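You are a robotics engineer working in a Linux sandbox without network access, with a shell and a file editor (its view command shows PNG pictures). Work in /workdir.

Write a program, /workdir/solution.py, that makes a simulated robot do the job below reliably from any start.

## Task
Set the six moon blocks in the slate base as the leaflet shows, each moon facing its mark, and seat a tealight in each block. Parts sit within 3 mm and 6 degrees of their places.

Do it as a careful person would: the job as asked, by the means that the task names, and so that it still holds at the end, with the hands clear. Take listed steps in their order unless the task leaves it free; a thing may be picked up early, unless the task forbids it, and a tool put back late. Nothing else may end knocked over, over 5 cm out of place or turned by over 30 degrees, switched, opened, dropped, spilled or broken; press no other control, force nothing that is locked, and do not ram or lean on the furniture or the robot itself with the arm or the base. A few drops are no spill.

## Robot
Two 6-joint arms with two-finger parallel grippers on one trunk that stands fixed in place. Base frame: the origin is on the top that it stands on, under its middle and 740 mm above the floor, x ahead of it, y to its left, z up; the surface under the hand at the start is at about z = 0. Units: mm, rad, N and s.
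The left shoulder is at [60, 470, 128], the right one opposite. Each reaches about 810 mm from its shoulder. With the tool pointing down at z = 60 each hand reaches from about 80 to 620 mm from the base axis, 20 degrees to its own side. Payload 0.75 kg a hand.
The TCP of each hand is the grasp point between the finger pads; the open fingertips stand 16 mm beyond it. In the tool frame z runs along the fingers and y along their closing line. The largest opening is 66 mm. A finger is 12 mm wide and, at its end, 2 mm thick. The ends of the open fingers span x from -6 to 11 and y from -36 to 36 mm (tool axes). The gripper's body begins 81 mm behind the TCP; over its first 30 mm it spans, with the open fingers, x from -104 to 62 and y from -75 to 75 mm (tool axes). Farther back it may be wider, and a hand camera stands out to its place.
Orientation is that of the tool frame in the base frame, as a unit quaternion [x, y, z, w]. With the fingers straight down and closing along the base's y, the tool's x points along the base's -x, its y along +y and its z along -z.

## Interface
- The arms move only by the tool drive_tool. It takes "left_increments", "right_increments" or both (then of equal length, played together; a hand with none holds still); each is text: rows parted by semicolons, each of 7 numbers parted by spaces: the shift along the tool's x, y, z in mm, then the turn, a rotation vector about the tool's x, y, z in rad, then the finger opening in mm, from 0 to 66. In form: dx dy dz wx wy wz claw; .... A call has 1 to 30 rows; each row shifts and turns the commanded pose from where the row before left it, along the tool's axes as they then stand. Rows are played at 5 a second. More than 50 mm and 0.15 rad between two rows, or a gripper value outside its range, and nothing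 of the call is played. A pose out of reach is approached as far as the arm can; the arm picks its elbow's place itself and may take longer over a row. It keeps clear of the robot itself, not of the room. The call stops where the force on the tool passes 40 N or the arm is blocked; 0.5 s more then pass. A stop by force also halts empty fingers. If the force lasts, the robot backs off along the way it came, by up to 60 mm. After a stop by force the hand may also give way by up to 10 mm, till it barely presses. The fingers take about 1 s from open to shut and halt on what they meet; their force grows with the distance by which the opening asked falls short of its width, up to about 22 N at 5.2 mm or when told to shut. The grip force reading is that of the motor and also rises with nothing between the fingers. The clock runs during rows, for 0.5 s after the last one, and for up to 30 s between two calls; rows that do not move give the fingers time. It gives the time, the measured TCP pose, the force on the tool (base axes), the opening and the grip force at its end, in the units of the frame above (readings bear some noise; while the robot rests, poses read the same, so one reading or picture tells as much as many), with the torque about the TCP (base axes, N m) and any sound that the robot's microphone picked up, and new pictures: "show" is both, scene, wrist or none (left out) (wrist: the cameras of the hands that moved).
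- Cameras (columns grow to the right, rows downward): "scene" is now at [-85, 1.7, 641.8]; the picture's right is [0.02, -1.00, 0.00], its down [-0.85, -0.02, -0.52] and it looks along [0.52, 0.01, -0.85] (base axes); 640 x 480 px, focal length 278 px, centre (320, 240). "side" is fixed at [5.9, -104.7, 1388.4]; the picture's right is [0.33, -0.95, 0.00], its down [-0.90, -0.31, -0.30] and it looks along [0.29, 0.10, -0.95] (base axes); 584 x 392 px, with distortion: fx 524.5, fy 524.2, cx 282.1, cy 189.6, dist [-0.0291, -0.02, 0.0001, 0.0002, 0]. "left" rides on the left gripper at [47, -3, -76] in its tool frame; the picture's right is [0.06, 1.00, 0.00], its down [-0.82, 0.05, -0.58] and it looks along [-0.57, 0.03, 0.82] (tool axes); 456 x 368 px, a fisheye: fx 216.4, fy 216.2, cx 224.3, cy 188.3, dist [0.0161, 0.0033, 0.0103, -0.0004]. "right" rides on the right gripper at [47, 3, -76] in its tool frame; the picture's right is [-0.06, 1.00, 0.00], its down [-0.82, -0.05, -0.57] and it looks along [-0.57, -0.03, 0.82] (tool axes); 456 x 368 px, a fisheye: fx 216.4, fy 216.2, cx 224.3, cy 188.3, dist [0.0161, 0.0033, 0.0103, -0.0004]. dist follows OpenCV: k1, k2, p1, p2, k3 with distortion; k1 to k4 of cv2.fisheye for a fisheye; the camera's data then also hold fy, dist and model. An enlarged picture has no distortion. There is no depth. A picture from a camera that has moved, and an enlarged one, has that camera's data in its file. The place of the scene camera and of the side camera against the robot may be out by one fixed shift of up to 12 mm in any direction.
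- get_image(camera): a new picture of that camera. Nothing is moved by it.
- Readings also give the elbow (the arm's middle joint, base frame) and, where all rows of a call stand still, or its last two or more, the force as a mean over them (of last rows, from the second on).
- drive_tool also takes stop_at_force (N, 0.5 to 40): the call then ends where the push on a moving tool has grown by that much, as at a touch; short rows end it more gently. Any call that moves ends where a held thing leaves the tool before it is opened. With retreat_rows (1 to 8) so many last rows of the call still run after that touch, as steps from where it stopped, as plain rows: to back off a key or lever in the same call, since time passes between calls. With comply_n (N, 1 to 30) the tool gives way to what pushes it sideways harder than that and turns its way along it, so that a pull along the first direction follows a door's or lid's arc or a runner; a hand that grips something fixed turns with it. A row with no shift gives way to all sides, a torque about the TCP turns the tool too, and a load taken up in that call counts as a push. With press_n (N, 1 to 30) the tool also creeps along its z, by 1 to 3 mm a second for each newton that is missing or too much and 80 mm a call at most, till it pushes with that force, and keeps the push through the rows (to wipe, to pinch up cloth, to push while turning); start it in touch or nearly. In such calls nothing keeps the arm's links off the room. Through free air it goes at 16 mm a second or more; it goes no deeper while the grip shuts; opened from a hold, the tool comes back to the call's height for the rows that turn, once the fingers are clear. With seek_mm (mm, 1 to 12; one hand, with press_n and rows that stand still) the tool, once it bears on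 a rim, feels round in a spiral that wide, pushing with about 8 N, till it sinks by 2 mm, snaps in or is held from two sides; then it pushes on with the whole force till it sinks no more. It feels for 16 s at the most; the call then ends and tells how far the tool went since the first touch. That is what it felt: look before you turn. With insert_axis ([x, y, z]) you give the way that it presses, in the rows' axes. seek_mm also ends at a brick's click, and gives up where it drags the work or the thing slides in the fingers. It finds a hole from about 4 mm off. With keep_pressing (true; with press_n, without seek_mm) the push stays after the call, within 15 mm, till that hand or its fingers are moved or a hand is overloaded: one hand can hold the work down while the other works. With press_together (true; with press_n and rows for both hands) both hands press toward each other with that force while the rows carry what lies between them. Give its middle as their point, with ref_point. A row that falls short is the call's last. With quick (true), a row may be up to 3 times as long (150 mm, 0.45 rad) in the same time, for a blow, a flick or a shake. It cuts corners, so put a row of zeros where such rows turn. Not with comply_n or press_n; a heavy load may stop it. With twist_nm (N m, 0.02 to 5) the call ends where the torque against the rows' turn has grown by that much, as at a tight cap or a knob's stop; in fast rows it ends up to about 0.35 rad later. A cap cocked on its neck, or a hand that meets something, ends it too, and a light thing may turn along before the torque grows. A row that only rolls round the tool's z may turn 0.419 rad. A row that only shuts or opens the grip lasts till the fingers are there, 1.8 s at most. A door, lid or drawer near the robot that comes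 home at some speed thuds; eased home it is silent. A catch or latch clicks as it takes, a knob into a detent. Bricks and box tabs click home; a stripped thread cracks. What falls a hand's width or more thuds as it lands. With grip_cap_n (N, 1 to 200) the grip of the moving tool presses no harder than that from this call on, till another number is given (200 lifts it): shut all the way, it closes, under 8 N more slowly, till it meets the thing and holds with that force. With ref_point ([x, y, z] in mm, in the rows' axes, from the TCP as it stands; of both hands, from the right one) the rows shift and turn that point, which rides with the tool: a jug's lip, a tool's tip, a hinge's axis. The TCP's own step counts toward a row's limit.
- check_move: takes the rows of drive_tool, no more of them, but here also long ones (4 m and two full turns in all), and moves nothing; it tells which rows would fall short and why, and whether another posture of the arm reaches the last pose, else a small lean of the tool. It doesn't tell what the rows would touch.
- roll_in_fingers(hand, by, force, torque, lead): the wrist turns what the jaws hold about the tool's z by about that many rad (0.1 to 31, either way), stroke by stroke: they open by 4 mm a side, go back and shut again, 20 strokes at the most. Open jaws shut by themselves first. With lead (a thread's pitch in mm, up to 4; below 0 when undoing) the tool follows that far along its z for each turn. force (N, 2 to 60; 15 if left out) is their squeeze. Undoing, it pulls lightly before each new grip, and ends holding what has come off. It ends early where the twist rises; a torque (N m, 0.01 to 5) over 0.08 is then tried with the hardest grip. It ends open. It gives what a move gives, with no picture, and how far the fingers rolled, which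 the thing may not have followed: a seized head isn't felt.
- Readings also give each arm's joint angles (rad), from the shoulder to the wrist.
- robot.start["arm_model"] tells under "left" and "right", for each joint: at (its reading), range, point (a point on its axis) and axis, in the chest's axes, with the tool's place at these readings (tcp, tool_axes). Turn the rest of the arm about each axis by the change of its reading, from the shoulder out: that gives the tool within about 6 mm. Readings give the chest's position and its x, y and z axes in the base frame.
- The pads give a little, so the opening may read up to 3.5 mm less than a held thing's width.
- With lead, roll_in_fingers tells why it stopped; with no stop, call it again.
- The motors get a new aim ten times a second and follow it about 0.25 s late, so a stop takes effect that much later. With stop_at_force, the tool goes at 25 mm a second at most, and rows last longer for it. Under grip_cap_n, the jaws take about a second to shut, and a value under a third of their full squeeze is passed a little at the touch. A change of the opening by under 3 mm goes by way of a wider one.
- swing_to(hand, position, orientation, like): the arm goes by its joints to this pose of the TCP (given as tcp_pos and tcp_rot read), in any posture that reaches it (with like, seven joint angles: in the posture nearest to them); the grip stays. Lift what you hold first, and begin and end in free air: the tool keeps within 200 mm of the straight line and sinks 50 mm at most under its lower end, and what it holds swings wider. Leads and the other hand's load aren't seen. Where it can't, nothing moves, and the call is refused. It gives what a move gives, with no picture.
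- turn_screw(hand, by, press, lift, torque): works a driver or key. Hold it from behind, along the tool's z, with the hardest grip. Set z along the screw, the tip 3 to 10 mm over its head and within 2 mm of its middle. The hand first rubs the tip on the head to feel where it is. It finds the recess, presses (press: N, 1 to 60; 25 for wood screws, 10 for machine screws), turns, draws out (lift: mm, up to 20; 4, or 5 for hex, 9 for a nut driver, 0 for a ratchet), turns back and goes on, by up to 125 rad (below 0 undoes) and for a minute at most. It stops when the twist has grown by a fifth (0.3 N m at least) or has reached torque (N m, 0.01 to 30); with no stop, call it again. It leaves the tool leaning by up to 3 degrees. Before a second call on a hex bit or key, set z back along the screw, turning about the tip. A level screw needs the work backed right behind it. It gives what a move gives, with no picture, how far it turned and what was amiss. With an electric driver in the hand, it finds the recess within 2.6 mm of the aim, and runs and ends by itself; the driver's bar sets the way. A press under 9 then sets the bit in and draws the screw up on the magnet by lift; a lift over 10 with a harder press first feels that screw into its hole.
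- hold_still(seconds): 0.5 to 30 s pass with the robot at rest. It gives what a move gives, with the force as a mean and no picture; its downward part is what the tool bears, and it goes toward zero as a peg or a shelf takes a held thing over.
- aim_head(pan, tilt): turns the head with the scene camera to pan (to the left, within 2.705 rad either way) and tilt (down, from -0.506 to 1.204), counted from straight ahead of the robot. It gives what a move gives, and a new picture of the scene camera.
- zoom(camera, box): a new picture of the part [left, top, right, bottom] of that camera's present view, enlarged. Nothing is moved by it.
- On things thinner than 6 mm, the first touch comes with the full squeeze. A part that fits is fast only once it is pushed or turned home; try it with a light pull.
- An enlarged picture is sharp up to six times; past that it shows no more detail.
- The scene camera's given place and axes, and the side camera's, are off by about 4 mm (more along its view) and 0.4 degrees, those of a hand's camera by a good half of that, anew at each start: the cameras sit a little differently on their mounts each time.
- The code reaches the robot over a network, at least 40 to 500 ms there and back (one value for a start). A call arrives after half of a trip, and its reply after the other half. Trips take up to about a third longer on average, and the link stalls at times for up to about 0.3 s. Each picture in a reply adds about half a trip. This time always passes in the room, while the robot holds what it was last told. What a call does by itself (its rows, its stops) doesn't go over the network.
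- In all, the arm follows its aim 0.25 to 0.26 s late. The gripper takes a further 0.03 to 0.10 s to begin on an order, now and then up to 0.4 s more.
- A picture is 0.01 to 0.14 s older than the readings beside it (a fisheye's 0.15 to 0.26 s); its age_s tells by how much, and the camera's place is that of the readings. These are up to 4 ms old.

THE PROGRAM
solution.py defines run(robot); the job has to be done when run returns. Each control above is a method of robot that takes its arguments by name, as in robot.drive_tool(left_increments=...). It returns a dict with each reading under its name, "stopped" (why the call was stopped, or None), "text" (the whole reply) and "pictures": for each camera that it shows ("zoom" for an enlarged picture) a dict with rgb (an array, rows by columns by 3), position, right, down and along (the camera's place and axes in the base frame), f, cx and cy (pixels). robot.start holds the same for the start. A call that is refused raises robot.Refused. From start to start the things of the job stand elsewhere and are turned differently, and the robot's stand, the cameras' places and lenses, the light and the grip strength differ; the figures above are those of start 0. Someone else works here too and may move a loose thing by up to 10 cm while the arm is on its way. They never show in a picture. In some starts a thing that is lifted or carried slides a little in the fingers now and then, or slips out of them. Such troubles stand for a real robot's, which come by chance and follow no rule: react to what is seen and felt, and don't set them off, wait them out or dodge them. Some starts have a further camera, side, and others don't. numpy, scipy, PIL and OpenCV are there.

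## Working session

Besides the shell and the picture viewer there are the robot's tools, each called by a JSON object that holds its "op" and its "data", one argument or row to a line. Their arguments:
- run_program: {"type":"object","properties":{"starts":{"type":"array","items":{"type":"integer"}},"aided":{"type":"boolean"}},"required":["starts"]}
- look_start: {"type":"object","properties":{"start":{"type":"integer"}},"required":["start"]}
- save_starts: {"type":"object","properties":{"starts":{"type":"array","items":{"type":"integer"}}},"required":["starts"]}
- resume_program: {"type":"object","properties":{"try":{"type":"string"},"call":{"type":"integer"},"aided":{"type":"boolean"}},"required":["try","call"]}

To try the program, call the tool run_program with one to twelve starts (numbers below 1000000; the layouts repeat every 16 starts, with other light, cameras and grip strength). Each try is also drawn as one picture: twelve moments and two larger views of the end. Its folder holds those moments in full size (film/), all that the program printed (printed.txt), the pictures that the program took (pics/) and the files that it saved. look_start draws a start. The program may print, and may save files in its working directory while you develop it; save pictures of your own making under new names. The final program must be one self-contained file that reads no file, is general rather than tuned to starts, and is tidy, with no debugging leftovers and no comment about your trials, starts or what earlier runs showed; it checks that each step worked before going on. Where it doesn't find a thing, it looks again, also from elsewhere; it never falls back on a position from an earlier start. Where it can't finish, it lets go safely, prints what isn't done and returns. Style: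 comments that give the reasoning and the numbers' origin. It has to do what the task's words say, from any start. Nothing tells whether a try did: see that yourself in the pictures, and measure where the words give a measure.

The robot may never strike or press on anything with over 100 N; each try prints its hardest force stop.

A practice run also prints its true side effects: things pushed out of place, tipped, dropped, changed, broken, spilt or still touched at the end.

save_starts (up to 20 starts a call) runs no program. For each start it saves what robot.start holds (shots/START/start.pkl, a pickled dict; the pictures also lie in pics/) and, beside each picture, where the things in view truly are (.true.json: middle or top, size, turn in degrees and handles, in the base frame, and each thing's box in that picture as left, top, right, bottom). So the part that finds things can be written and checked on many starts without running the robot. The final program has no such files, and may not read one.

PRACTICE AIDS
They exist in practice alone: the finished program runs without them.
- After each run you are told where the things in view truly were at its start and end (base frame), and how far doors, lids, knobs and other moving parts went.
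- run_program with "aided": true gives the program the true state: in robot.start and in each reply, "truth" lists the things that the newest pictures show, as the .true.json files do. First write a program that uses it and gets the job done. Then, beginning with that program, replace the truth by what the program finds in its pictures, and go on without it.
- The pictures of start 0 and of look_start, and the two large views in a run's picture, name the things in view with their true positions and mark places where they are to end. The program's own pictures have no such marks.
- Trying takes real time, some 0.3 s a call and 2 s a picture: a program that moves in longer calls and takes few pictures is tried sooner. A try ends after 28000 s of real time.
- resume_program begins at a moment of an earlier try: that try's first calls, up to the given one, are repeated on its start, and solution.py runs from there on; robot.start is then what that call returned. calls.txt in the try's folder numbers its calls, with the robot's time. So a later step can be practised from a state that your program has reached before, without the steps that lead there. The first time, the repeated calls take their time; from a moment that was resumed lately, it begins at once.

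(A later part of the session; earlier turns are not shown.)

View /tmp/m0.png

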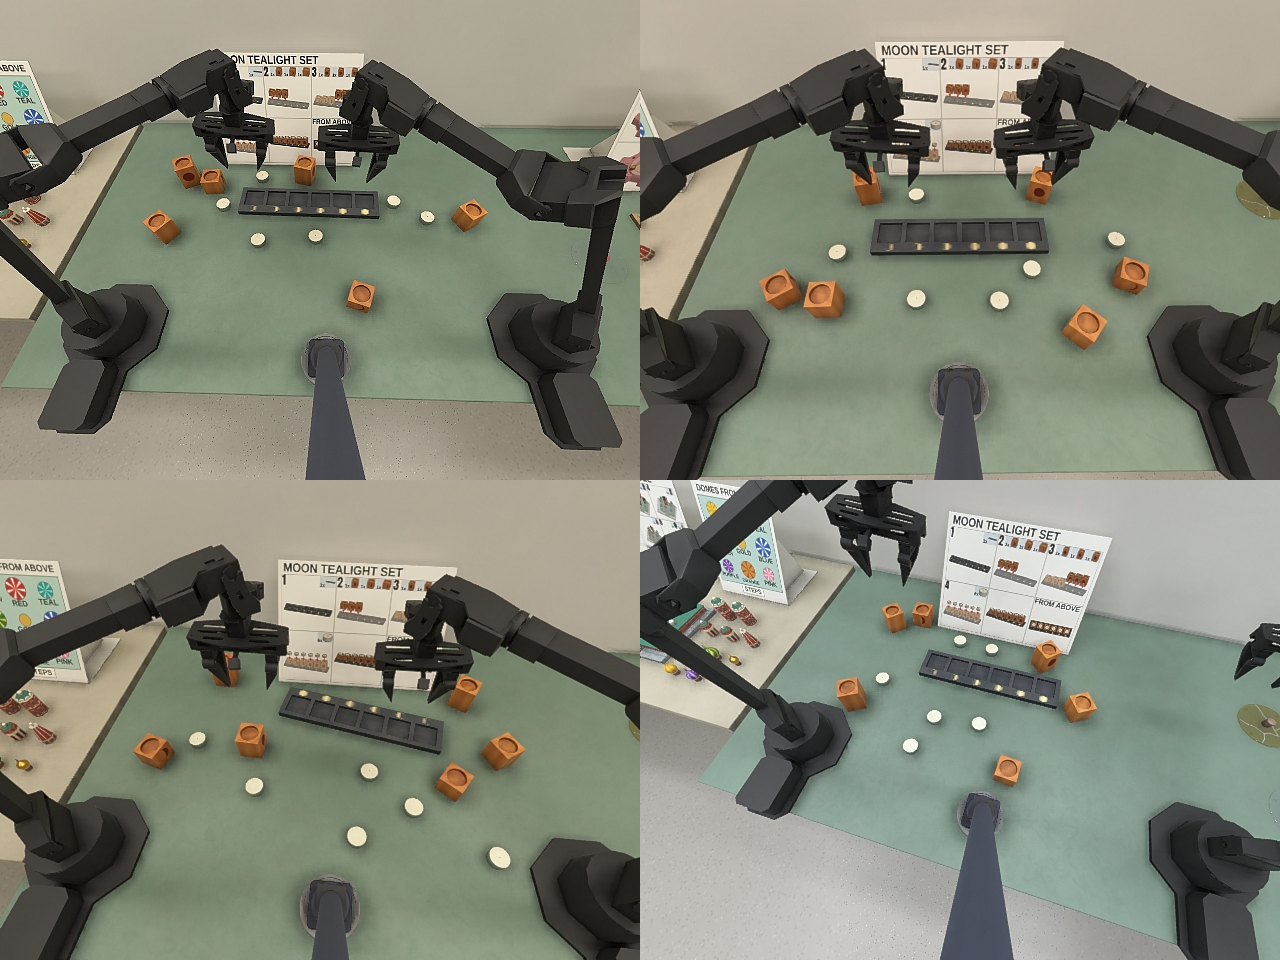

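View /tmp/m1.png

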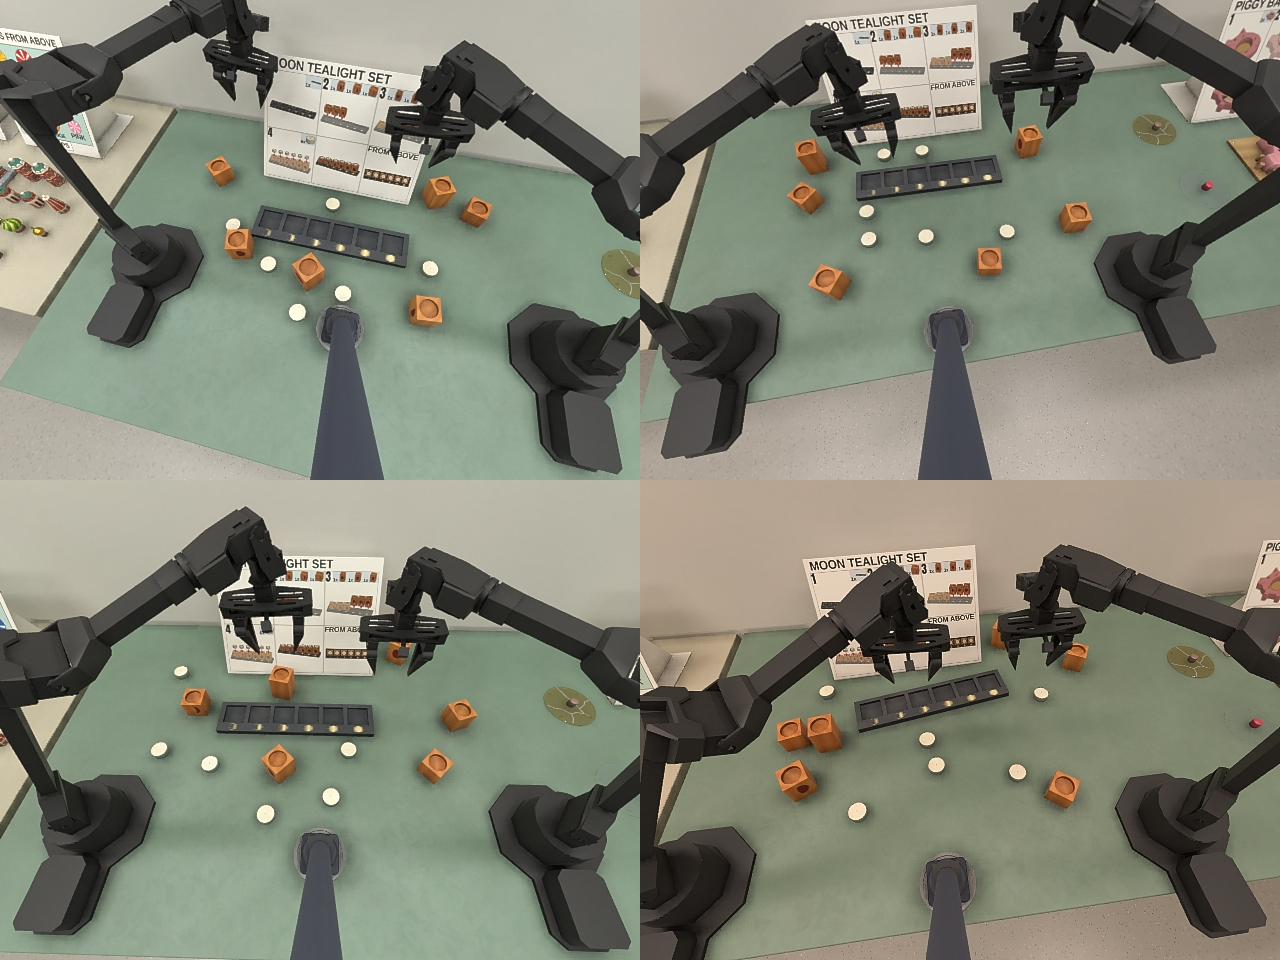

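View /tmp/m2.png

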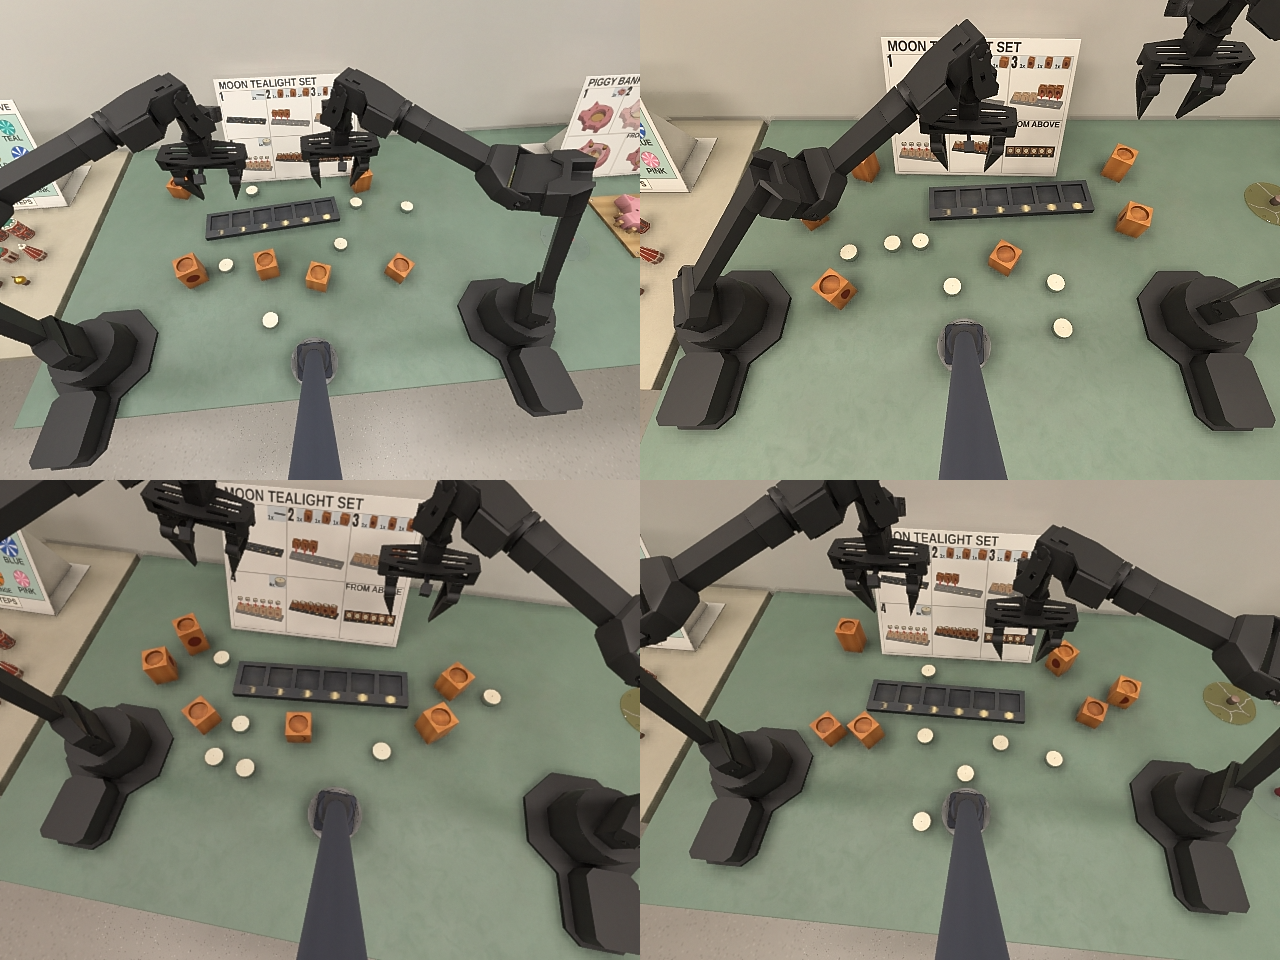

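View /tmp/m3.png

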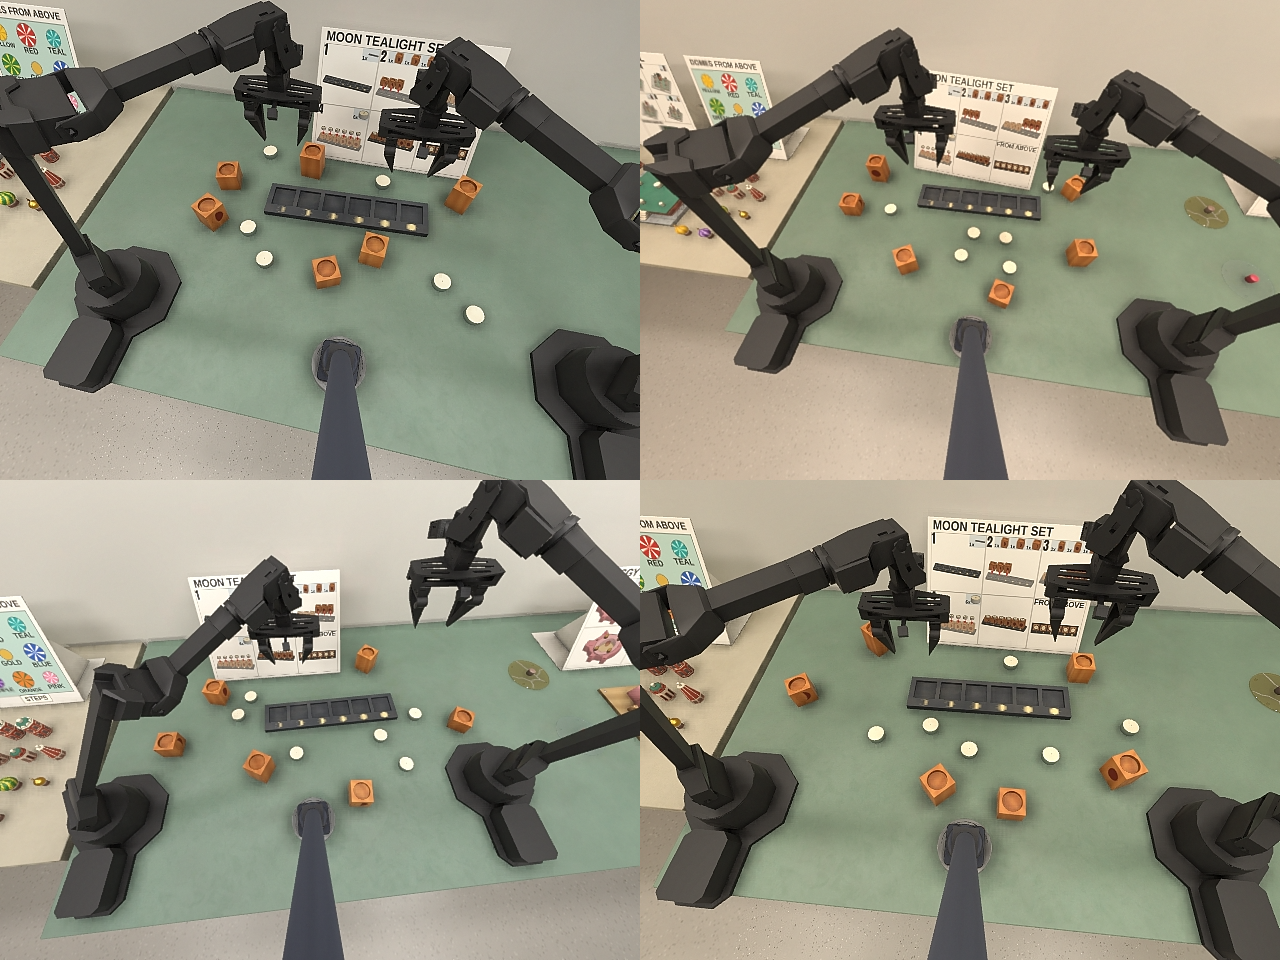

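```bash
cd /workdir; mkdir -p dev; cat > solution.py <<'EOF'
import numpy as np, cv2, os, pickle, time
from scipy.spatial.transform import Rotation as Rot

def proj(p, X):
    d = np.asarray(X, float) - p['position']
    return np.array([p['cx'] + p['f'] * (d @ p['right']) / (d @ p['along']), p['cy'] + p['f'] * (d @ p['down']) / (d @ p['along'])])

def rows_to(pos, R, tp, tR, w, step=30, ang=0.12):
    dv = np.asarray(tp) - pos
    rv = (R.inv() * tR).as_rotvec()
    n = int(max(1, np.ceil(np.linalg.norm(dv) / step), np.ceil(np.linalg.norm(rv) / ang)))
    rows = []
    for i in range(n):
        Ri = R * Rot.from_rotvec(rv * i / n)
        rows.append(list(Ri.inv().apply(dv / n)) + list(rv / n) + [w])
    return '; '.join(' '.join('%.4f' % v for v in r) for r in rows)

def run(robot):
    print(os.getcwd(), os.listdir('.'), os.cpu_count())
    s = robot.start
    print(s.keys())
    print(s.get('truth'))
    down = Rot.from_quat([0, 1, 0, 0])
    for h, y in (('left', 470), ('right', -470)):
        r = robot.drive_tool(**{h + '_increments': rows_to(np.array(s[h + '_tcp_pos']), Rot.from_quat(s[h + '_tcp_rot']), [300, y, 300], down, 66)})
        print(r['text'])
    r = robot.aim_head(pan=0, tilt=0.9)
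    print(r['text'], r.keys())
    p = r['pictures']['scene']
    T = {t['name']: t for t in r['truth']} if isinstance(r['truth'], list) else {t['name']: t for t in r['truth']['things']}
    b = T['leaflet']['box']
    z = robot.zoom(camera='scene', box=b)
    print(z['text'], {k: (v if k != 'rgb' else v.shape) for k, v in z['pictures']['zoom'].items()})
    l, t, rr, bb = b
    for i in range(3):
        for j in range(2):
            w = (rr - l) / 3; hh = (bb - t) / 2
            robot.zoom(camera='scene', box=[int(l + i * w - 8), int(t + j * hh - 4), int(l + (i + 1) * w + 8), int(t + (j + 1) * hh + 4)])
    b = T['slate base']['box']
    z = robot.zoom(camera='scene', box=b)
    print(z['text'], {k: (v if k != 'rgb' else v.shape) for k, v in z['pictures']['zoom'].items()})
    for n, t in T.items():
        if 'block' in n or 'tea' in n:
            c = proj(p, t['centre'])
            z = robot.zoom(camera='scene', box=[int(c[0] - 40), int(c[1] - 30), int(c[0] + 40), int(c[1] + 30)])
            print(n, z['text'], {k: (v if k != 'rgb' else v.shape) for k, v in z['pictures']['zoom'].items()})
    print(robot.check_move(left_increments='0 -700 200 0 0 0 66')['text'])
EOF
```

```text
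(no output)
```

{"op": "run_program", "data": {
  "starts": [0],
  "aided": true
}}

```text
start 0: the program crashed; ended at 8 s after 3 calls; force stops 0; side effects: none; picture: runs/002_start0/film.png
truly, at the start (base frame, mm): slate base middle [427.0, 55.0, 8.0], turned -91.0 degrees; thin crescent moon block middle [139.0, -78.0, 23.0], turned -108.0 degrees; wide crescent moon block middle [485.0, 343.0, 26.0], turned 5.0 degrees; half moon block middle [375.0, -384.0, 29.0], turned 30.0 degrees; gibbous moon block middle [315.0, 438.0, 32.0], turned 54.0 degrees; nearly full moon block middle [528.0, 71.0, 35.0], turned -15.0 degrees; full moon block middle [511.0, 423.0, 38.0], turned -64.0 degrees; unlit tealight middle [412.0, 302.0, 9.0], turned 89.0 degrees; unlit tealight middle [294.0, 184.0, 9.0], turned -78.0 degrees; unlit tealight middle [524.0, 203.0, 9.0], turned -52.0 degrees; unlit tealight middle [434.0, -190.0, 9.0], turned 124.0 degrees; unlit tealight middle [379.0, -277.0, 9.0], turned -166.0 degrees; unlit tealight middle [309.0, 32.0, 9.0], turned -36.0 degrees; leaflet middle [680.0, 121.0, 133.0], turned -90.0 degrees
truly, at the end (base frame, mm): slate base middle [427.0, 55.0, 8.0], turned -91.0 degrees; thin crescent moon block middle [139.0, -78.0, 23.0], turned -108.0 degrees; wide crescent moon block middle [485.0, 343.0, 26.0], turned 5.0 degrees; half moon block middle [375.0, -384.0, 29.0], turned 30.0 degrees; gibbous moon block middle [315.0, 438.0, 32.0], turned 54.0 degrees; nearly full moon block middle [528.0, 71.0, 35.0], turned -15.0 degrees; full moon block middle [511.0, 423.0, 38.0], turned -64.0 degrees; unlit tealight middle [412.0, 302.0, 9.0], turned 89.0 degrees; unlit tealight middle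 [294.0, 184.0, 9.0], turned -78.0 degrees; unlit tealight middle [524.0, 203.0, 9.0], turned -52.0 degrees; unlit tealight middle [434.0, -190.0, 9.0], turned 124.0 degrees; unlit tealight middle [379.0, -277.0, 9.0], turned -166.0 degrees; unlit tealight middle [309.0, 32.0, 9.0], turned -36.0 degrees; new pane middle [260.0, -700.0, 12.0], turned -70.0 degrees; cracked pane middle [495.0, -670.0, 12.0], turned -90.0 degrees; tent spire middle [345.0, 800.0, 34.0], turned -90.0 degrees
elbow: [187.3, -293.3, 344.0]
left joints allow a turn about the tool's z of: [2.967, -2.967]
chest position: [0.0, 0.1, 128.0]
chest axes: [[1.0, 0.0, 0.0], [0.0, 1.0, 0.0], [0.0, 0.0, 1.0]]
head pan, tilt: [0.023, 1.025]
clock: 6.4
left_tcp_pos: [301.4, 469.5, 296.5]
left_tcp_rot: [-0.001, 1.0, -0.004, 0.0]
left_contact_force: [4.8, -0.6, 1.0]
left_moment: [0.06, -0.2, 0.03]
left_width: 65.8
left_grasp_force: 0.2
left_joint angles: [-0.005, -0.363, 0.0, 1.709, 0.009, 1.796, -0.002]
left_elbow: [7.2, 467.9, 433.3]
right_tcp_pos: [297.9, -472.3, 295.1]
right_tcp_rot: [-0.002, 1.0, 0.006, -0.003]
right_contact_force: [2.9, 0.1, -0.3]
right_moment: [-0.05, -0.2, -0.01]
right_width: 65.8
right_grasp_force: 0.1
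right_joint angles: [-0.019, -0.37, 0.0, 1.721, 0.012, 1.799, -0.021]
right_elbow: [9.3, -467.6, 431.4]
right joints allow a turn about the tool's z of: [2.967, -2.967]
chest position: [0.0, 0.1, 128.0]
chest axes: [[1.0, 0.0, 0.0], [0.0, 1.0, 0.0], [0.0, 0.0, 1.0]]
head pan, tilt: [0.023, 1.025]
clock: 7.6
left_tcp_pos: [301.3, 469.5, 296.5]
left_tcp_rot: [-0.001, 1.0, -0.004, 0.0]
left_contact_force: [3.5, -0.8, -0.3]
left_moment: [0.01, -0.11, 0.01]
left_width: 65.8
left_grasp_force: 0.0
left_joint angles: [-0.005, -0.363, 0.0, 1.71, 0.009, 1.796, -0.002]
left_elbow: [7.2, 467.9, 433.3]
right_tcp_pos: [297.4, -472.3, 295.3]
right_tcp_rot: [-0.003, 1.0, 0.006, -0.004]
right_contact_force: [2.8, -0.8, -0.8]
right_moment: [-0.05, -0.13, -0.02]
right_width: 65.8
right_grasp_force: 0.1
right_joint angles: [-0.021, -0.372, 0.0, 1.721, 0.012, 1.801, -0.023]
right_elbow: [9.3, -467.6, 431.4]
chest position: [0.0, 0.1, 128.0]
chest axes: [[1.0, 0.0, 0.0], [0.0, 1.0, 0.0], [0.0, 0.0, 1.0]]
head pan, tilt: [0.002, 0.899] dict_keys(['stopped', 'text', 'clock', 'left_tcp_pos', 'left_tcp_rot', 'left_contact_force', 'left_moment', 'left_width', 'left_grasp_force', 'left_joint angles', 'left_elbow', 'right_tcp_pos', 'right_tcp_rot', 'right_contact_force', 'right_moment', 'right_width', 'right_grasp_force', 'right_joint angles', 'right_elbow', 'chest position', 'chest axes', 'head pan, tilt', 'truth', 'pictures'])
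Traceback (most recent call last):
  File "solution.py", line 31, in run
    b = T['leaflet']['box']
        ~^^^^^^^^^^^
KeyError: 'leaflet'
```

```bash
cd /workdir; ls -R runs | head -50; head -c 3500 runs/002_start0/printed.txt; cat runs/002_start0/calls.txt
```

```text
runs:
002_start0

runs/002_start0:
calls.txt
film
film.png
pics
printed.txt
solution.py

runs/002_start0/film:
00_0s.png
01_0s.png
02_6s.png
03_6s.png
04_6s.png
05_6s.png
06_8s.png
07_8s.png
08_8s.png
09_8s.png
10_8s.png
11_8s.png

runs/002_start0/pics:
000_left.json
000_left.png
000_right.json
000_right.png
000_scene.json
000_scene.png
000_side.json
000_side.png
004_scene.json
004_scene.png
/workdir/runs/002_start0 ['.link', 'solution.py', 'printed.txt', 'pics'] 2
dict_keys(['stopped', 'text', 'clock', 'left_tcp_pos', 'left_tcp_rot', 'left_contact_force', 'left_moment', 'left_width', 'left_grasp_force', 'left_joint angles', 'left_elbow', 'right_tcp_pos', 'right_tcp_rot', 'right_contact_force', 'right_moment', 'right_width', 'right_grasp_force', 'right_joint angles', 'right_elbow', 'chest position', 'chest axes', 'head pan, tilt', 'truth', 'pictures', 'arm_model'])
[{'name': 'slate base', 'centre': [427.0, 55.0, 8.0], 'size': [400.0, 90.0, 16.0], 'yaw': -91.0, 'tilt': 0, 'foot_top_z': [0.0, 16.0]}, {'name': 'thin crescent moon block', 'centre': [139.0, -78.0, 23.0], 'size': [52.0, 52.0, 46.0], 'yaw': -108.0, 'tilt': 0, 'foot_top_z': [0.0, 46.0]}, {'name': 'wide crescent moon block', 'centre': [485.0, 343.0, 26.0], 'size': [52.0, 52.0, 52.0], 'yaw': 5.0, 'tilt': 0, 'foot_top_z': [0.0, 52.0]}, {'name': 'half moon block', 'centre': [375.0, -384.0, 29.0], 'size': [52.0, 52.0, 58.0], 'yaw': 30.0, 'tilt': 0, 'foot_top_z': [0.0, 58.0]}, {'name': 'gibbous moon block', 'centre': [315.0, 438.0, 32.0], 'size':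 [52.0, 52.0, 64.0], 'yaw': 54.0, 'tilt': 0, 'foot_top_z': [0.0, 64.0]}, {'name': 'nearly full moon block', 'centre': [528.0, 71.0, 35.0], 'size': [52.0, 52.0, 70.0], 'yaw': -15.0, 'tilt': 0, 'foot_top_z': [0.0, 70.0]}, {'name': 'full moon block', 'centre': [511.0, 423.0, 38.0], 'size': [52.0, 52.0, 76.0], 'yaw': -64.0, 'tilt': 0, 'foot_top_z': [0.0, 76.0]}, {'name': 'unlit tealight', 'centre': [412.0, 302.0, 9.0], 'size': [38.0, 38.0, 18.0], 'yaw': 89.0, 'tilt': 0, 'foot_top_z': [0.0, 18.0]}, {'name': 'unlit tealight', 'centre': [294.0, 184.0, 9.0], 'size': [38.0, 38.0, 18.0], 'yaw': -78.0, 'tilt': 0, 'foot_top_z': [0.0, 18.0]}, {'name': 'unlit tealight', 'centre': [524.0, 203.0, 9.0], 'size': [38.0, 38.0, 18.0], 'yaw': -52.0, 'tilt': 0, 'foot_top_z': [0.0, 18.0]}, {'name': 'unlit tealight', 'centre': [434.0, -190.0, 9.0], 'size': [38.0, 38.0, 18.0], 'yaw': 124.0, 'tilt': 0, 'foot_top_z': [0.0, 18.0]}, {'name': 'unlit tealight', 'centre': [379.0, -277.0, 9.0], 'size': [38.0, 38.0, 18.0], 'yaw': -166.0, 'tilt': 0, 'foot_top_z': [0.0, 18.0]}, {'name': 'unlit tealight', 'centre': [309.0, 32.0, 9.0], 'size': [38.0, 38.0, 18.0], 'yaw': -36.0, 'tilt': 0, 'foot_top_z': [0.0, 18.0]}, {'name': 'leaflet', 'centre': [680.0, 121.0, 133.0], 'size': [420.0, 193.0, 265.0], 'yaw': -90.0, 'tilt': 0, 'foot_top_z': [0.0, 265.0]}]
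clock: 2.8
left_tcp_pos: [301.8, 469.6, 296.5]
left_tcp_rot: [-0.001, 1.0, -0.004, 0.0]
left_contact_force: [5.0, -0.2, 2.2]
left_moment: [0.04, -0.17, 0.02]
left_width: 65.8
left_grasp_force: 0.0
left_joint angles: [-0.005, -0.361, 0.0, 1.709, 0.007, 1.796, -0.002]
left_elbow: [7.2, 467.9, 433.3]
right_tcp_pos: [348.0, -55.8, 209.2]
right_tcp_rot: [-0.003, 1.0, -0.008, -0.004]
right_contact_force: [0.9, 0.5, 0.0]
right_moment: [0.0, 0.08, -0.01]
right_width: 65.8
right_grasp_force: 0.1
right_joint angles: [0.963, 0.583, 0.0, 0.775, 0.0, 1.801, 0.958]
right_elbow: [187.3, -293.3, 344.0]
left joints allow a turn about the tool's z of: [2.967, -2.967]
chest position: [0.0, 0.1, 128.0]
chest axes: [[1.0, 0.0, 0.0], [0.0, 1.0, 0.0], [0.0, 0.0, 1.0]]
head pan, tilt: [0.023, 1.025]
clock: 6.4
left_tcp_pos: [301.4, 469.5, 296.5]
left_tcp_rot: [-0.001, 1.0, -0.004, 0.0]
left_contact_force: [4.8, -0.6, 1.0]
left_moment: [0.06, -0.2, 0.03]
left_width: 65.8
left_grasp_force: 0.2
left_joint angles: [-0.005, -0.363, 0.0, 1.709, 0.009,1 2.8 s drive_tool
2 6.4 s drive_tool
3 7.6 s aim_head
```

```bash
cd /workdir; python3 - <<'EOF'
s=open('solution.py').read()
s=s.replace("""T = {t['name']: t for t in r['truth']} if isinstance(r['truth'], list) else {t['name']: t for t in r['truth']['things']}
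    b = T['leaflet']['box']""","""T = {t['name']: t for t in s['truth']}
    def box(t):
        c=np.array(t['centre']); R=Rot.from_euler('z',t['yaw'],degrees=True)
        P=np.array([proj(p,c+R.apply(np.array(t['size'])*[a,b,cc]/2)) for a in(-1,1) for b in (-1,1) for cc in (-1,1)])
        return [int(v) for v in list(P.min(0))+list(P.max(0))]
    for t in T.values(): t['box']=box(t)
    b = T['leaflet']['box']""")
s=s.replace("print(r['text'])","").replace("print(s.get('truth'))","").replace("print(r['text'], r.keys())","")
open('solution.py','w').write(s)
EOF
```

```text
(no output)
```

{"op": "run_program", "data": {
  "starts": [0],
  "aided": true
}}

```text
start 0: the program ran to its end; ended at 10 s after 19 calls; force stops 0; side effects: none; picture: runs/003_start0/film.png
truly, at the start (base frame, mm): slate base middle [427.0, 55.0, 8.0], turned -91.0 degrees; thin crescent moon block middle [139.0, -78.0, 23.0], turned -108.0 degrees; wide crescent moon block middle [485.0, 343.0, 26.0], turned 5.0 degrees; half moon block middle [375.0, -384.0, 29.0], turned 30.0 degrees; gibbous moon block middle [315.0, 438.0, 32.0], turned 54.0 degrees; nearly full moon block middle [528.0, 71.0, 35.0], turned -15.0 degrees; full moon block middle [511.0, 423.0, 38.0], turned -64.0 degrees; unlit tealight middle [412.0, 302.0, 9.0], turned 89.0 degrees; unlit tealight middle [294.0, 184.0, 9.0], turned -78.0 degrees; unlit tealight middle [524.0, 203.0, 9.0], turned -52.0 degrees; unlit tealight middle [434.0, -190.0, 9.0], turned 124.0 degrees; unlit tealight middle [379.0, -277.0, 9.0], turned -166.0 degrees; unlit tealight middle [309.0, 32.0, 9.0], turned -36.0 degrees; leaflet middle [680.0, 121.0, 133.0], turned -90.0 degrees
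truly, at the end (base frame, mm): slate base middle [427.0, 55.0, 8.0], turned -91.0 degrees; thin crescent moon block middle [139.0, -78.0, 23.0], turned -108.0 degrees; wide crescent moon block middle [485.0, 343.0, 26.0], turned 5.0 degrees; half moon block middle [375.0, -384.0, 29.0], turned 30.0 degrees; gibbous moon block middle [315.0, 438.0, 32.0], turned 54.0 degrees; nearly full moon block middle [528.0, 71.0, 35.0], turned -15.0 degrees; full moon block middle [511.0, 423.0, 38.0], turned -64.0 degrees; unlit tealight middle [412.0, 302.0, 9.0], turned 89.0 degrees; unlit tealight middle [294.0, 184.0, 9.0], turned -78.0 degrees; unlit tealight middle [524.0, 203.0, 9.0], turned -52.0 degrees; unlit tealight middle [434.0, -190.0, 9.0], turned 124.0 degrees; unlit tealight middle [379.0, -277.0, 9.0], turned -166.0 degrees; unlit tealight middle [309.0, 32.0, 9.0], turned -36.0 degrees; new pane middle [260.0, -700.0, 12.0], turned -70.0 degrees; cracked pane middle [495.0, -670.0, 12.0], turned -90.0 degrees; tent spire middle [345.0, 800.0, 34.0], turned -90.0 degrees
.516e+02]), 'right': array([ 1.e-04, -1.e+00,  0.e+00]), 'down': array([-7.836e-01, -1.000e-04, -6.212e-01]), 'along': array([ 6.212e-01,  1.000e-04, -7.836e-01]), 'f': 2222.6, 'cx': 48.0, 'cy': -544.0, 'age_s': 0.123, 'rgb': (480, 640, 3)}
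wide crescent moon block 8.00 times; it has an f, cx and cy of its own {'position': array([-7.630e+01,  1.000e-01,  6.516e+02]), 'right': array([ 1.e-04, -1.e+00,  0.e+00]), 'down': array([-7.836e-01, -1.000e-04, -6.212e-01]), 'along': array([ 6.212e-01,  1.000e-04, -7.836e-01]), 'f': 2222.6, 'cx': 1232.0, 'cy': 376.0, 'age_s': 0.116, 'rgb': (480, 640, 3)}
half moon block 8.00 times; it has an f, cx and cy of its own {'position': array([-7.630e+01,  1.000e-01,  6.516e+02]), 'right': array([ 1.e-04, -1.e+00,  0.e+00]), 'down': array([-7.836e-01, -1.000e-04, -6.212e-01]), 'along': array([ 6.212e-01,  1.000e-04, -7.836e-01]), 'f': 2222.6, 'cx': -784.0, 'cy': 152.0, 'age_s': 0.109, 'rgb': (480, 640, 3)}
gibbous moon block 8.00 times; it has an f, cx and cy of its own {'position': array([-7.630e+01,  1.000e-01,  6.516e+02]), 'right': array([ 1.e-04, -1.e+00,  0.e+00]), 'down': array([-7.836e-01, -1.000e-04, -6.212e-01]), 'along': array([ 6.212e-01,  1.000e-04, -7.836e-01]), 'f': 2222.6, 'cx': 1656.0, 'cy': 8.0, 'age_s': 0.099, 'rgb': (480, 640, 3)}
nearly full moon block 8.00 times; it has an f, cx and cy of its own {'position': array([-7.630e+01,  1.000e-01,  6.516e+02]), 'right': array([ 1.e-04, -1.e+00,  0.e+00]), 'down': array([-7.836e-01, -1.000e-04, -6.212e-01]), 'along': array([ 6.212e-01,  1.000e-04, -7.836e-01]), 'f': 2222.6, 'cx': 504.0, 'cy': 480.0, 'age_s': 0.125, 'rgb': (480, 640, 3)}
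full moon block 8.00 times; it has an f, cx and cy of its own {'position': array([-7.630e+01,  1.000e-01,  6.516e+02]), 'right': array([ 1.e-04, -1.e+00,  0.e+00]), 'down': array([-7.836e-01, -1.000e-04, -6.212e-01]), 'along': array([ 6.212e-01,  1.000e-04, -7.836e-01]), 'f': 2222.6, 'cx': 1432.0, 'cy': 448.0, 'age_s': 0.109, 'rgb': (480, 640, 3)}
unlit tealight 8.00 times; it has an f, cx and cy of its own {'position': array([-7.630e+01,  1.000e-01,  6.516e+02]), 'right': array([ 1.e-04, -1.e+00,  0.e+00]), 'down': array([-7.836e-01, -1.000e-04, -6.212e-01]), 'along': array([ 6.212e-01,  1.000e-04, -7.836e-01]), 'f': 2222.6, 'cx': 416.0, 'cy': -48.0, 'age_s': 0.112, 'rgb': (480, 640, 3)}
left hand would fall short: row 1 (row 1: the arm is stretched; short by 201.0 mm and 0.0 rad; no clear posture reaches the last pose from here)
```

```bash
cd /workdir; ls runs/003_start0/pics; cat runs/003_start0/calls.txt; cat > dev/mont.py <<'EOF'
import sys,cv2,numpy as np
def mont(files,out,cols=3,w=640,h=480,label=True):
    ims=[]
    for f in files:
        im=cv2.imread(f) if isinstance(f,str) else f
        s=min(w/im.shape[1],h/im.shape[0]); im=cv2.resize(im,None,fx=s,fy=s,interpolation=cv2.INTER_AREA if s<1 else cv2.INTER_CUBIC)
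        c=np.zeros((h,w,3),np.uint8); c[:im.shape[0],:im.shape[1]]=im[:h,:w]
        if label and isinstance(f,str): cv2.putText(c,f.split('/')[-1],(3,14),0,0.45,(0,255,255),1)
        ims.append(c)
    while len(ims)%cols: ims.append(np.zeros((h,w,3),np.uint8))
    cv2.imwrite(out,np.vstack([np.hstack(ims[i:i+cols]) for i in range(0,len(ims),cols)]))
if __name__=='__main__':
    mont(sys.argv[5:],sys.argv[1],int(sys.argv[2]),int(sys.argv[3]),int(sys.argv[4]))
EOF
cd runs/003_start0/pics; python3 /workdir/dev/mont.py /tmp/a.png 3 560 560 00[6-9]_zoom*.png 01[01]_zoom*.png;  python3 /workdir/dev/mont.py /tmp/b.png 3 560 420 01[2-9]_zoom*.png 004_scene.png
```

```text
000_left.json
000_left.png
000_right.json
000_right.png
000_scene.json
000_scene.png
000_side.json
000_side.png
004_scene.json
004_scene.png
005_zoom.json
005_zoom.png
006_zoom.json
006_zoom.png
007_zoom.json
007_zoom.png
008_zoom.json
008_zoom.png
009_zoom.json
009_zoom.png
010_zoom.json
010_zoom.png
011_zoom.json
011_zoom.png
012_zoom.json
012_zoom.png
013_zoom.json
013_zoom.png
014_zoom.json
014_zoom.png
015_zoom.json
015_zoom.png
016_zoom.json
016_zoom.png
017_zoom.json
017_zoom.png
018_zoom.json
018_zoom.png
019_zoom.json
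019_zoom.png
1 2.8 s drive_tool
2 6.4 s drive_tool
3 7.6 s aim_head
4 7.8 s zoom
5 7.9 s zoom
6 8.1 s zoom
7 8.2 s zoom
8 8.4 s zoom
9 8.5 s zoom
10 8.7 s zoom
11 8.8 s zoom
12 9.0 s zoom
13 9.2 s zoom
14 9.4 s zoom
15 9.8 s zoom
16 9.9 s zoom
17 10.1 s zoom
18 10.2 s zoom
19 10.4 s check_move
```

View /tmp/a.png

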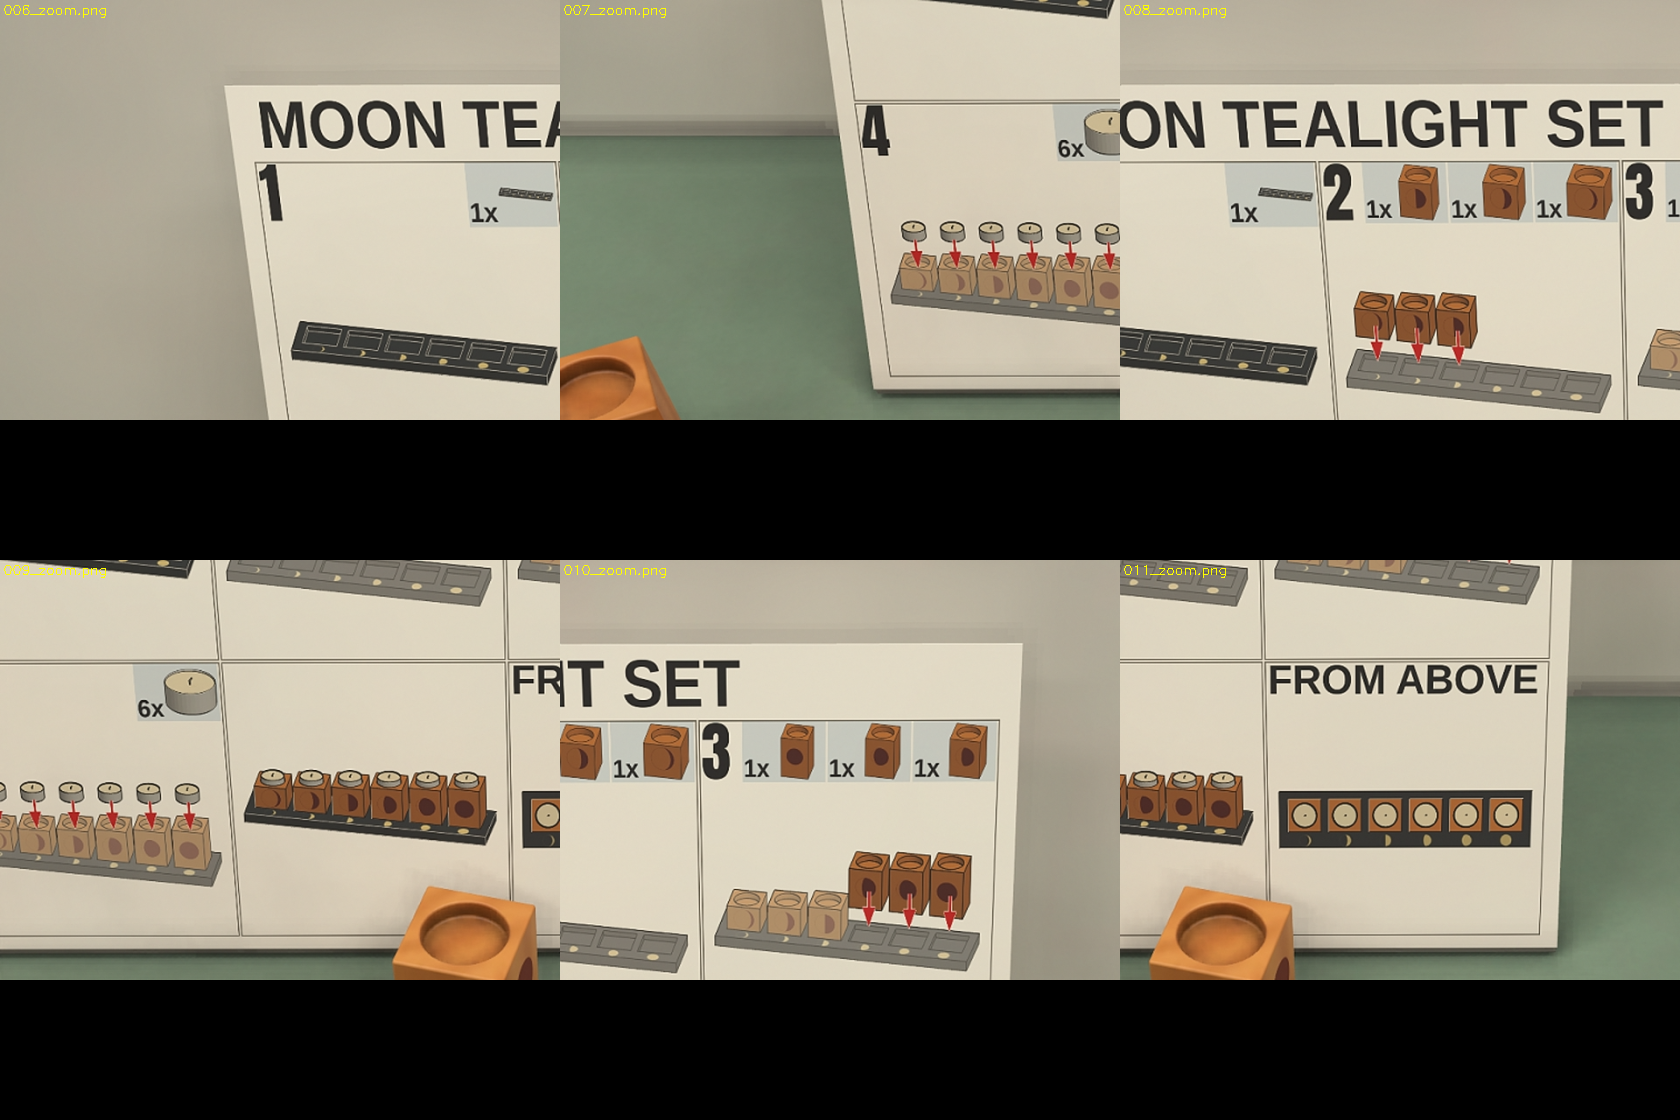

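View /tmp/b.png

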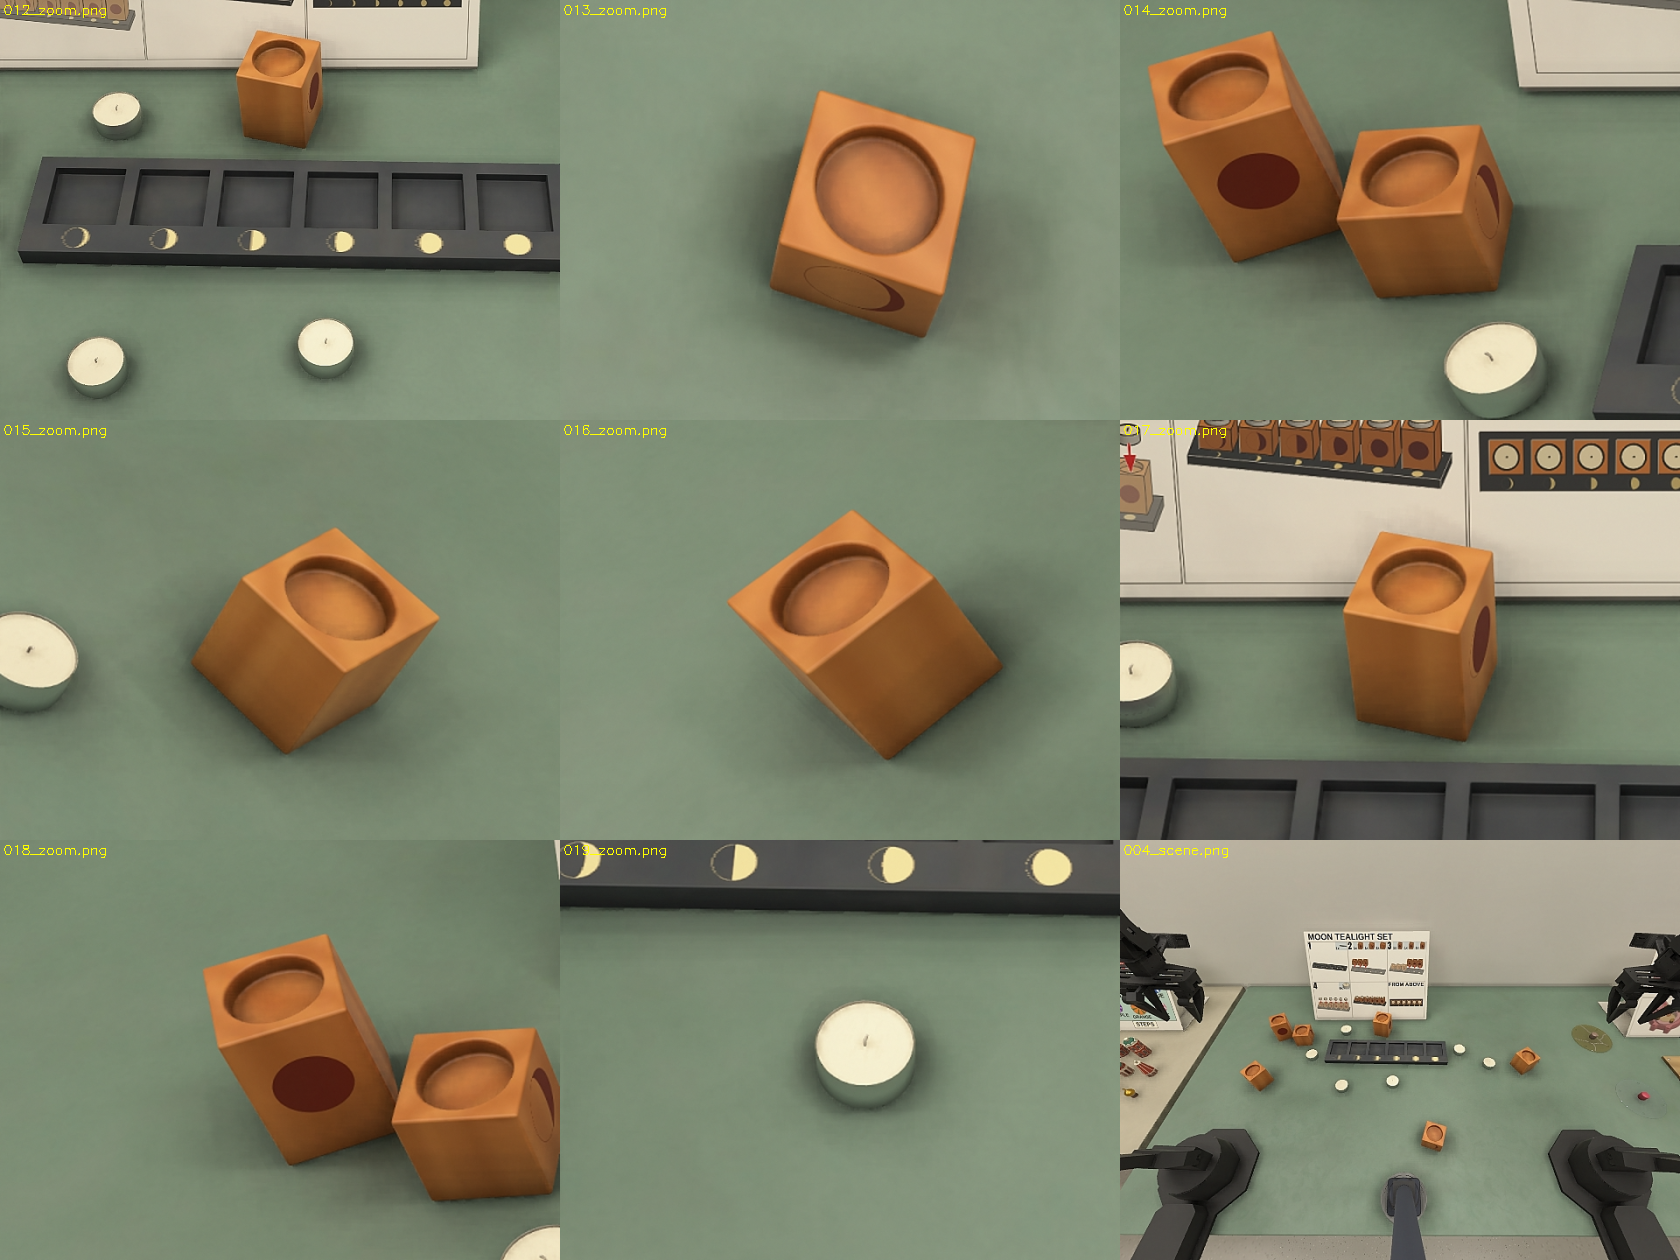

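```bash
cd /workdir; cat > dev/rec.py <<'EOF'
"""dev only: wraps robot, records every call and reply"""
import pickle, time, numpy as np
from scipy.spatial.transform import Rotation as Rot
class Rec:
    def __init__(s, robot):
        s.r = robot; s.start = robot.start; s.Refused = robot.Refused; s.log = [('start', {}, robot.start)]; s.last = robot.start
    def __getattr__(s, n):
        f = getattr(s.r, n)
        def g(**k):
            t=time.time()
            o = f(**k); o['_real']=time.time()-t; s.log.append((n, k, o))
            if 'left_tcp_pos' in o: s.last = o
            return o
        return g
    def save(s, name='log.pkl'):
        pickle.dump(s.log, open(name, 'wb'))
def proj(p, X):
    d = np.asarray(X, float) - p['position']
    return np.array([p['cx'] + p['f'] * (d @ p['right']) / (d @ p['along']), p['cy'] + p['f'] * (d @ p['down']) / (d @ p['along'])])
def rows_to(pos, R, tp, tR, w, step=30, ang=0.12, hold=0):
    dv = np.asarray(tp) - pos
    rv = (R.inv() * tR).as_rotvec()
    n = int(max(1, np.ceil(np.linalg.norm(dv) / step), np.ceil(np.linalg.norm(rv) / ang)))
    rows = []
    for i in range(n):
        Ri = R * Rot.from_rotvec(rv * i / n)
        rows.append(list(Ri.inv().apply(dv / n)) + list(rv / n) + [w])
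    rows += [[0]*6+[w]]*hold
    return '; '.join(' '.join('%.4f' % v for v in r) for r in rows)
DOWN = Rot.from_quat([0, 1, 0, 0])
def ori(yaw=0, pitch=0):
    return Rot.from_euler('z', yaw, degrees=True) * DOWN * Rot.from_euler('y', pitch, degrees=True)
EOF
cat > solution.py <<'EOF'
import sys; sys.path.insert(0,'/workdir/dev')
from rec import *
np.set_printoptions(precision=2, suppress=True, linewidth=160)
def run(robot):
    rb = Rec(robot)
    cmd = {h: (np.array(rb.start[h+'_tcp_pos']), Rot.from_quat(rb.start[h+'_tcp_rot'])) for h in ('left','right')}
    def go(h, p, R, w=66, **k):
        r = rb.drive_tool(**{h+'_increments': rows_to(*cmd[h], p, R, w, **k)})
        cmd[h] = (np.array(p,float), R)
        e = np.array(r[h+'_tcp_pos'])-p; er = np.degrees((Rot.from_quat(r[h+'_tcp_rot'])*R.inv()).as_rotvec())
        print(h, np.array(p), 'err', e, er, 'F', r[h+'_contact_force'], r['stopped'], 't', r['clock'], 'real %.1f'%r['_real'])
        return r
    go('right', [300,-470,300], ori())
    p = rb.aim_head(pan=0, tilt=1.0)['pictures']['scene']
    go('left', [330,215,150], ori())
    for i in range(3): go('left', [330,215,150], ori())
    for i in range(8): go('left', [330+i+1,215,150], ori())
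    for i in range(8): go('left', [338-i-1,215,150], ori())
    for i in range(6): go('left', [330,215+i+1,150], ori())
    for i in range(6): go('left', [330,221-i-1,150], ori())
    for i in range(6): go('left', [330,215,150-i-1], ori())
    for i in range(6): go('left', [330,215,144+i+1], ori())
    for yaw in (0, -90, -45):
        go('left', [330,215,120], ori(yaw))
        c = proj(p,[330,215,200])
        rb.zoom(camera='scene', box=[int(c[0]-100),int(c[1]-75),int(c[0]+100),int(c[1]+75)])
    go('left', [420,215,100], ori(-90))
    rb.get_image(camera='left')
    for b in ([0,0,456,368],[60,50,396,320],[114,92,342,276],[171,138,285,230],[0,0,228,184]):
        z = rb.zoom(camera='left', box=b)
        print(z['text'], z['_real'], {k: (v if k != 'rgb' else v.shape) for k, v in z['pictures']['zoom'].items()})
    rb.save()
EOF
```

```text
(no output)
```

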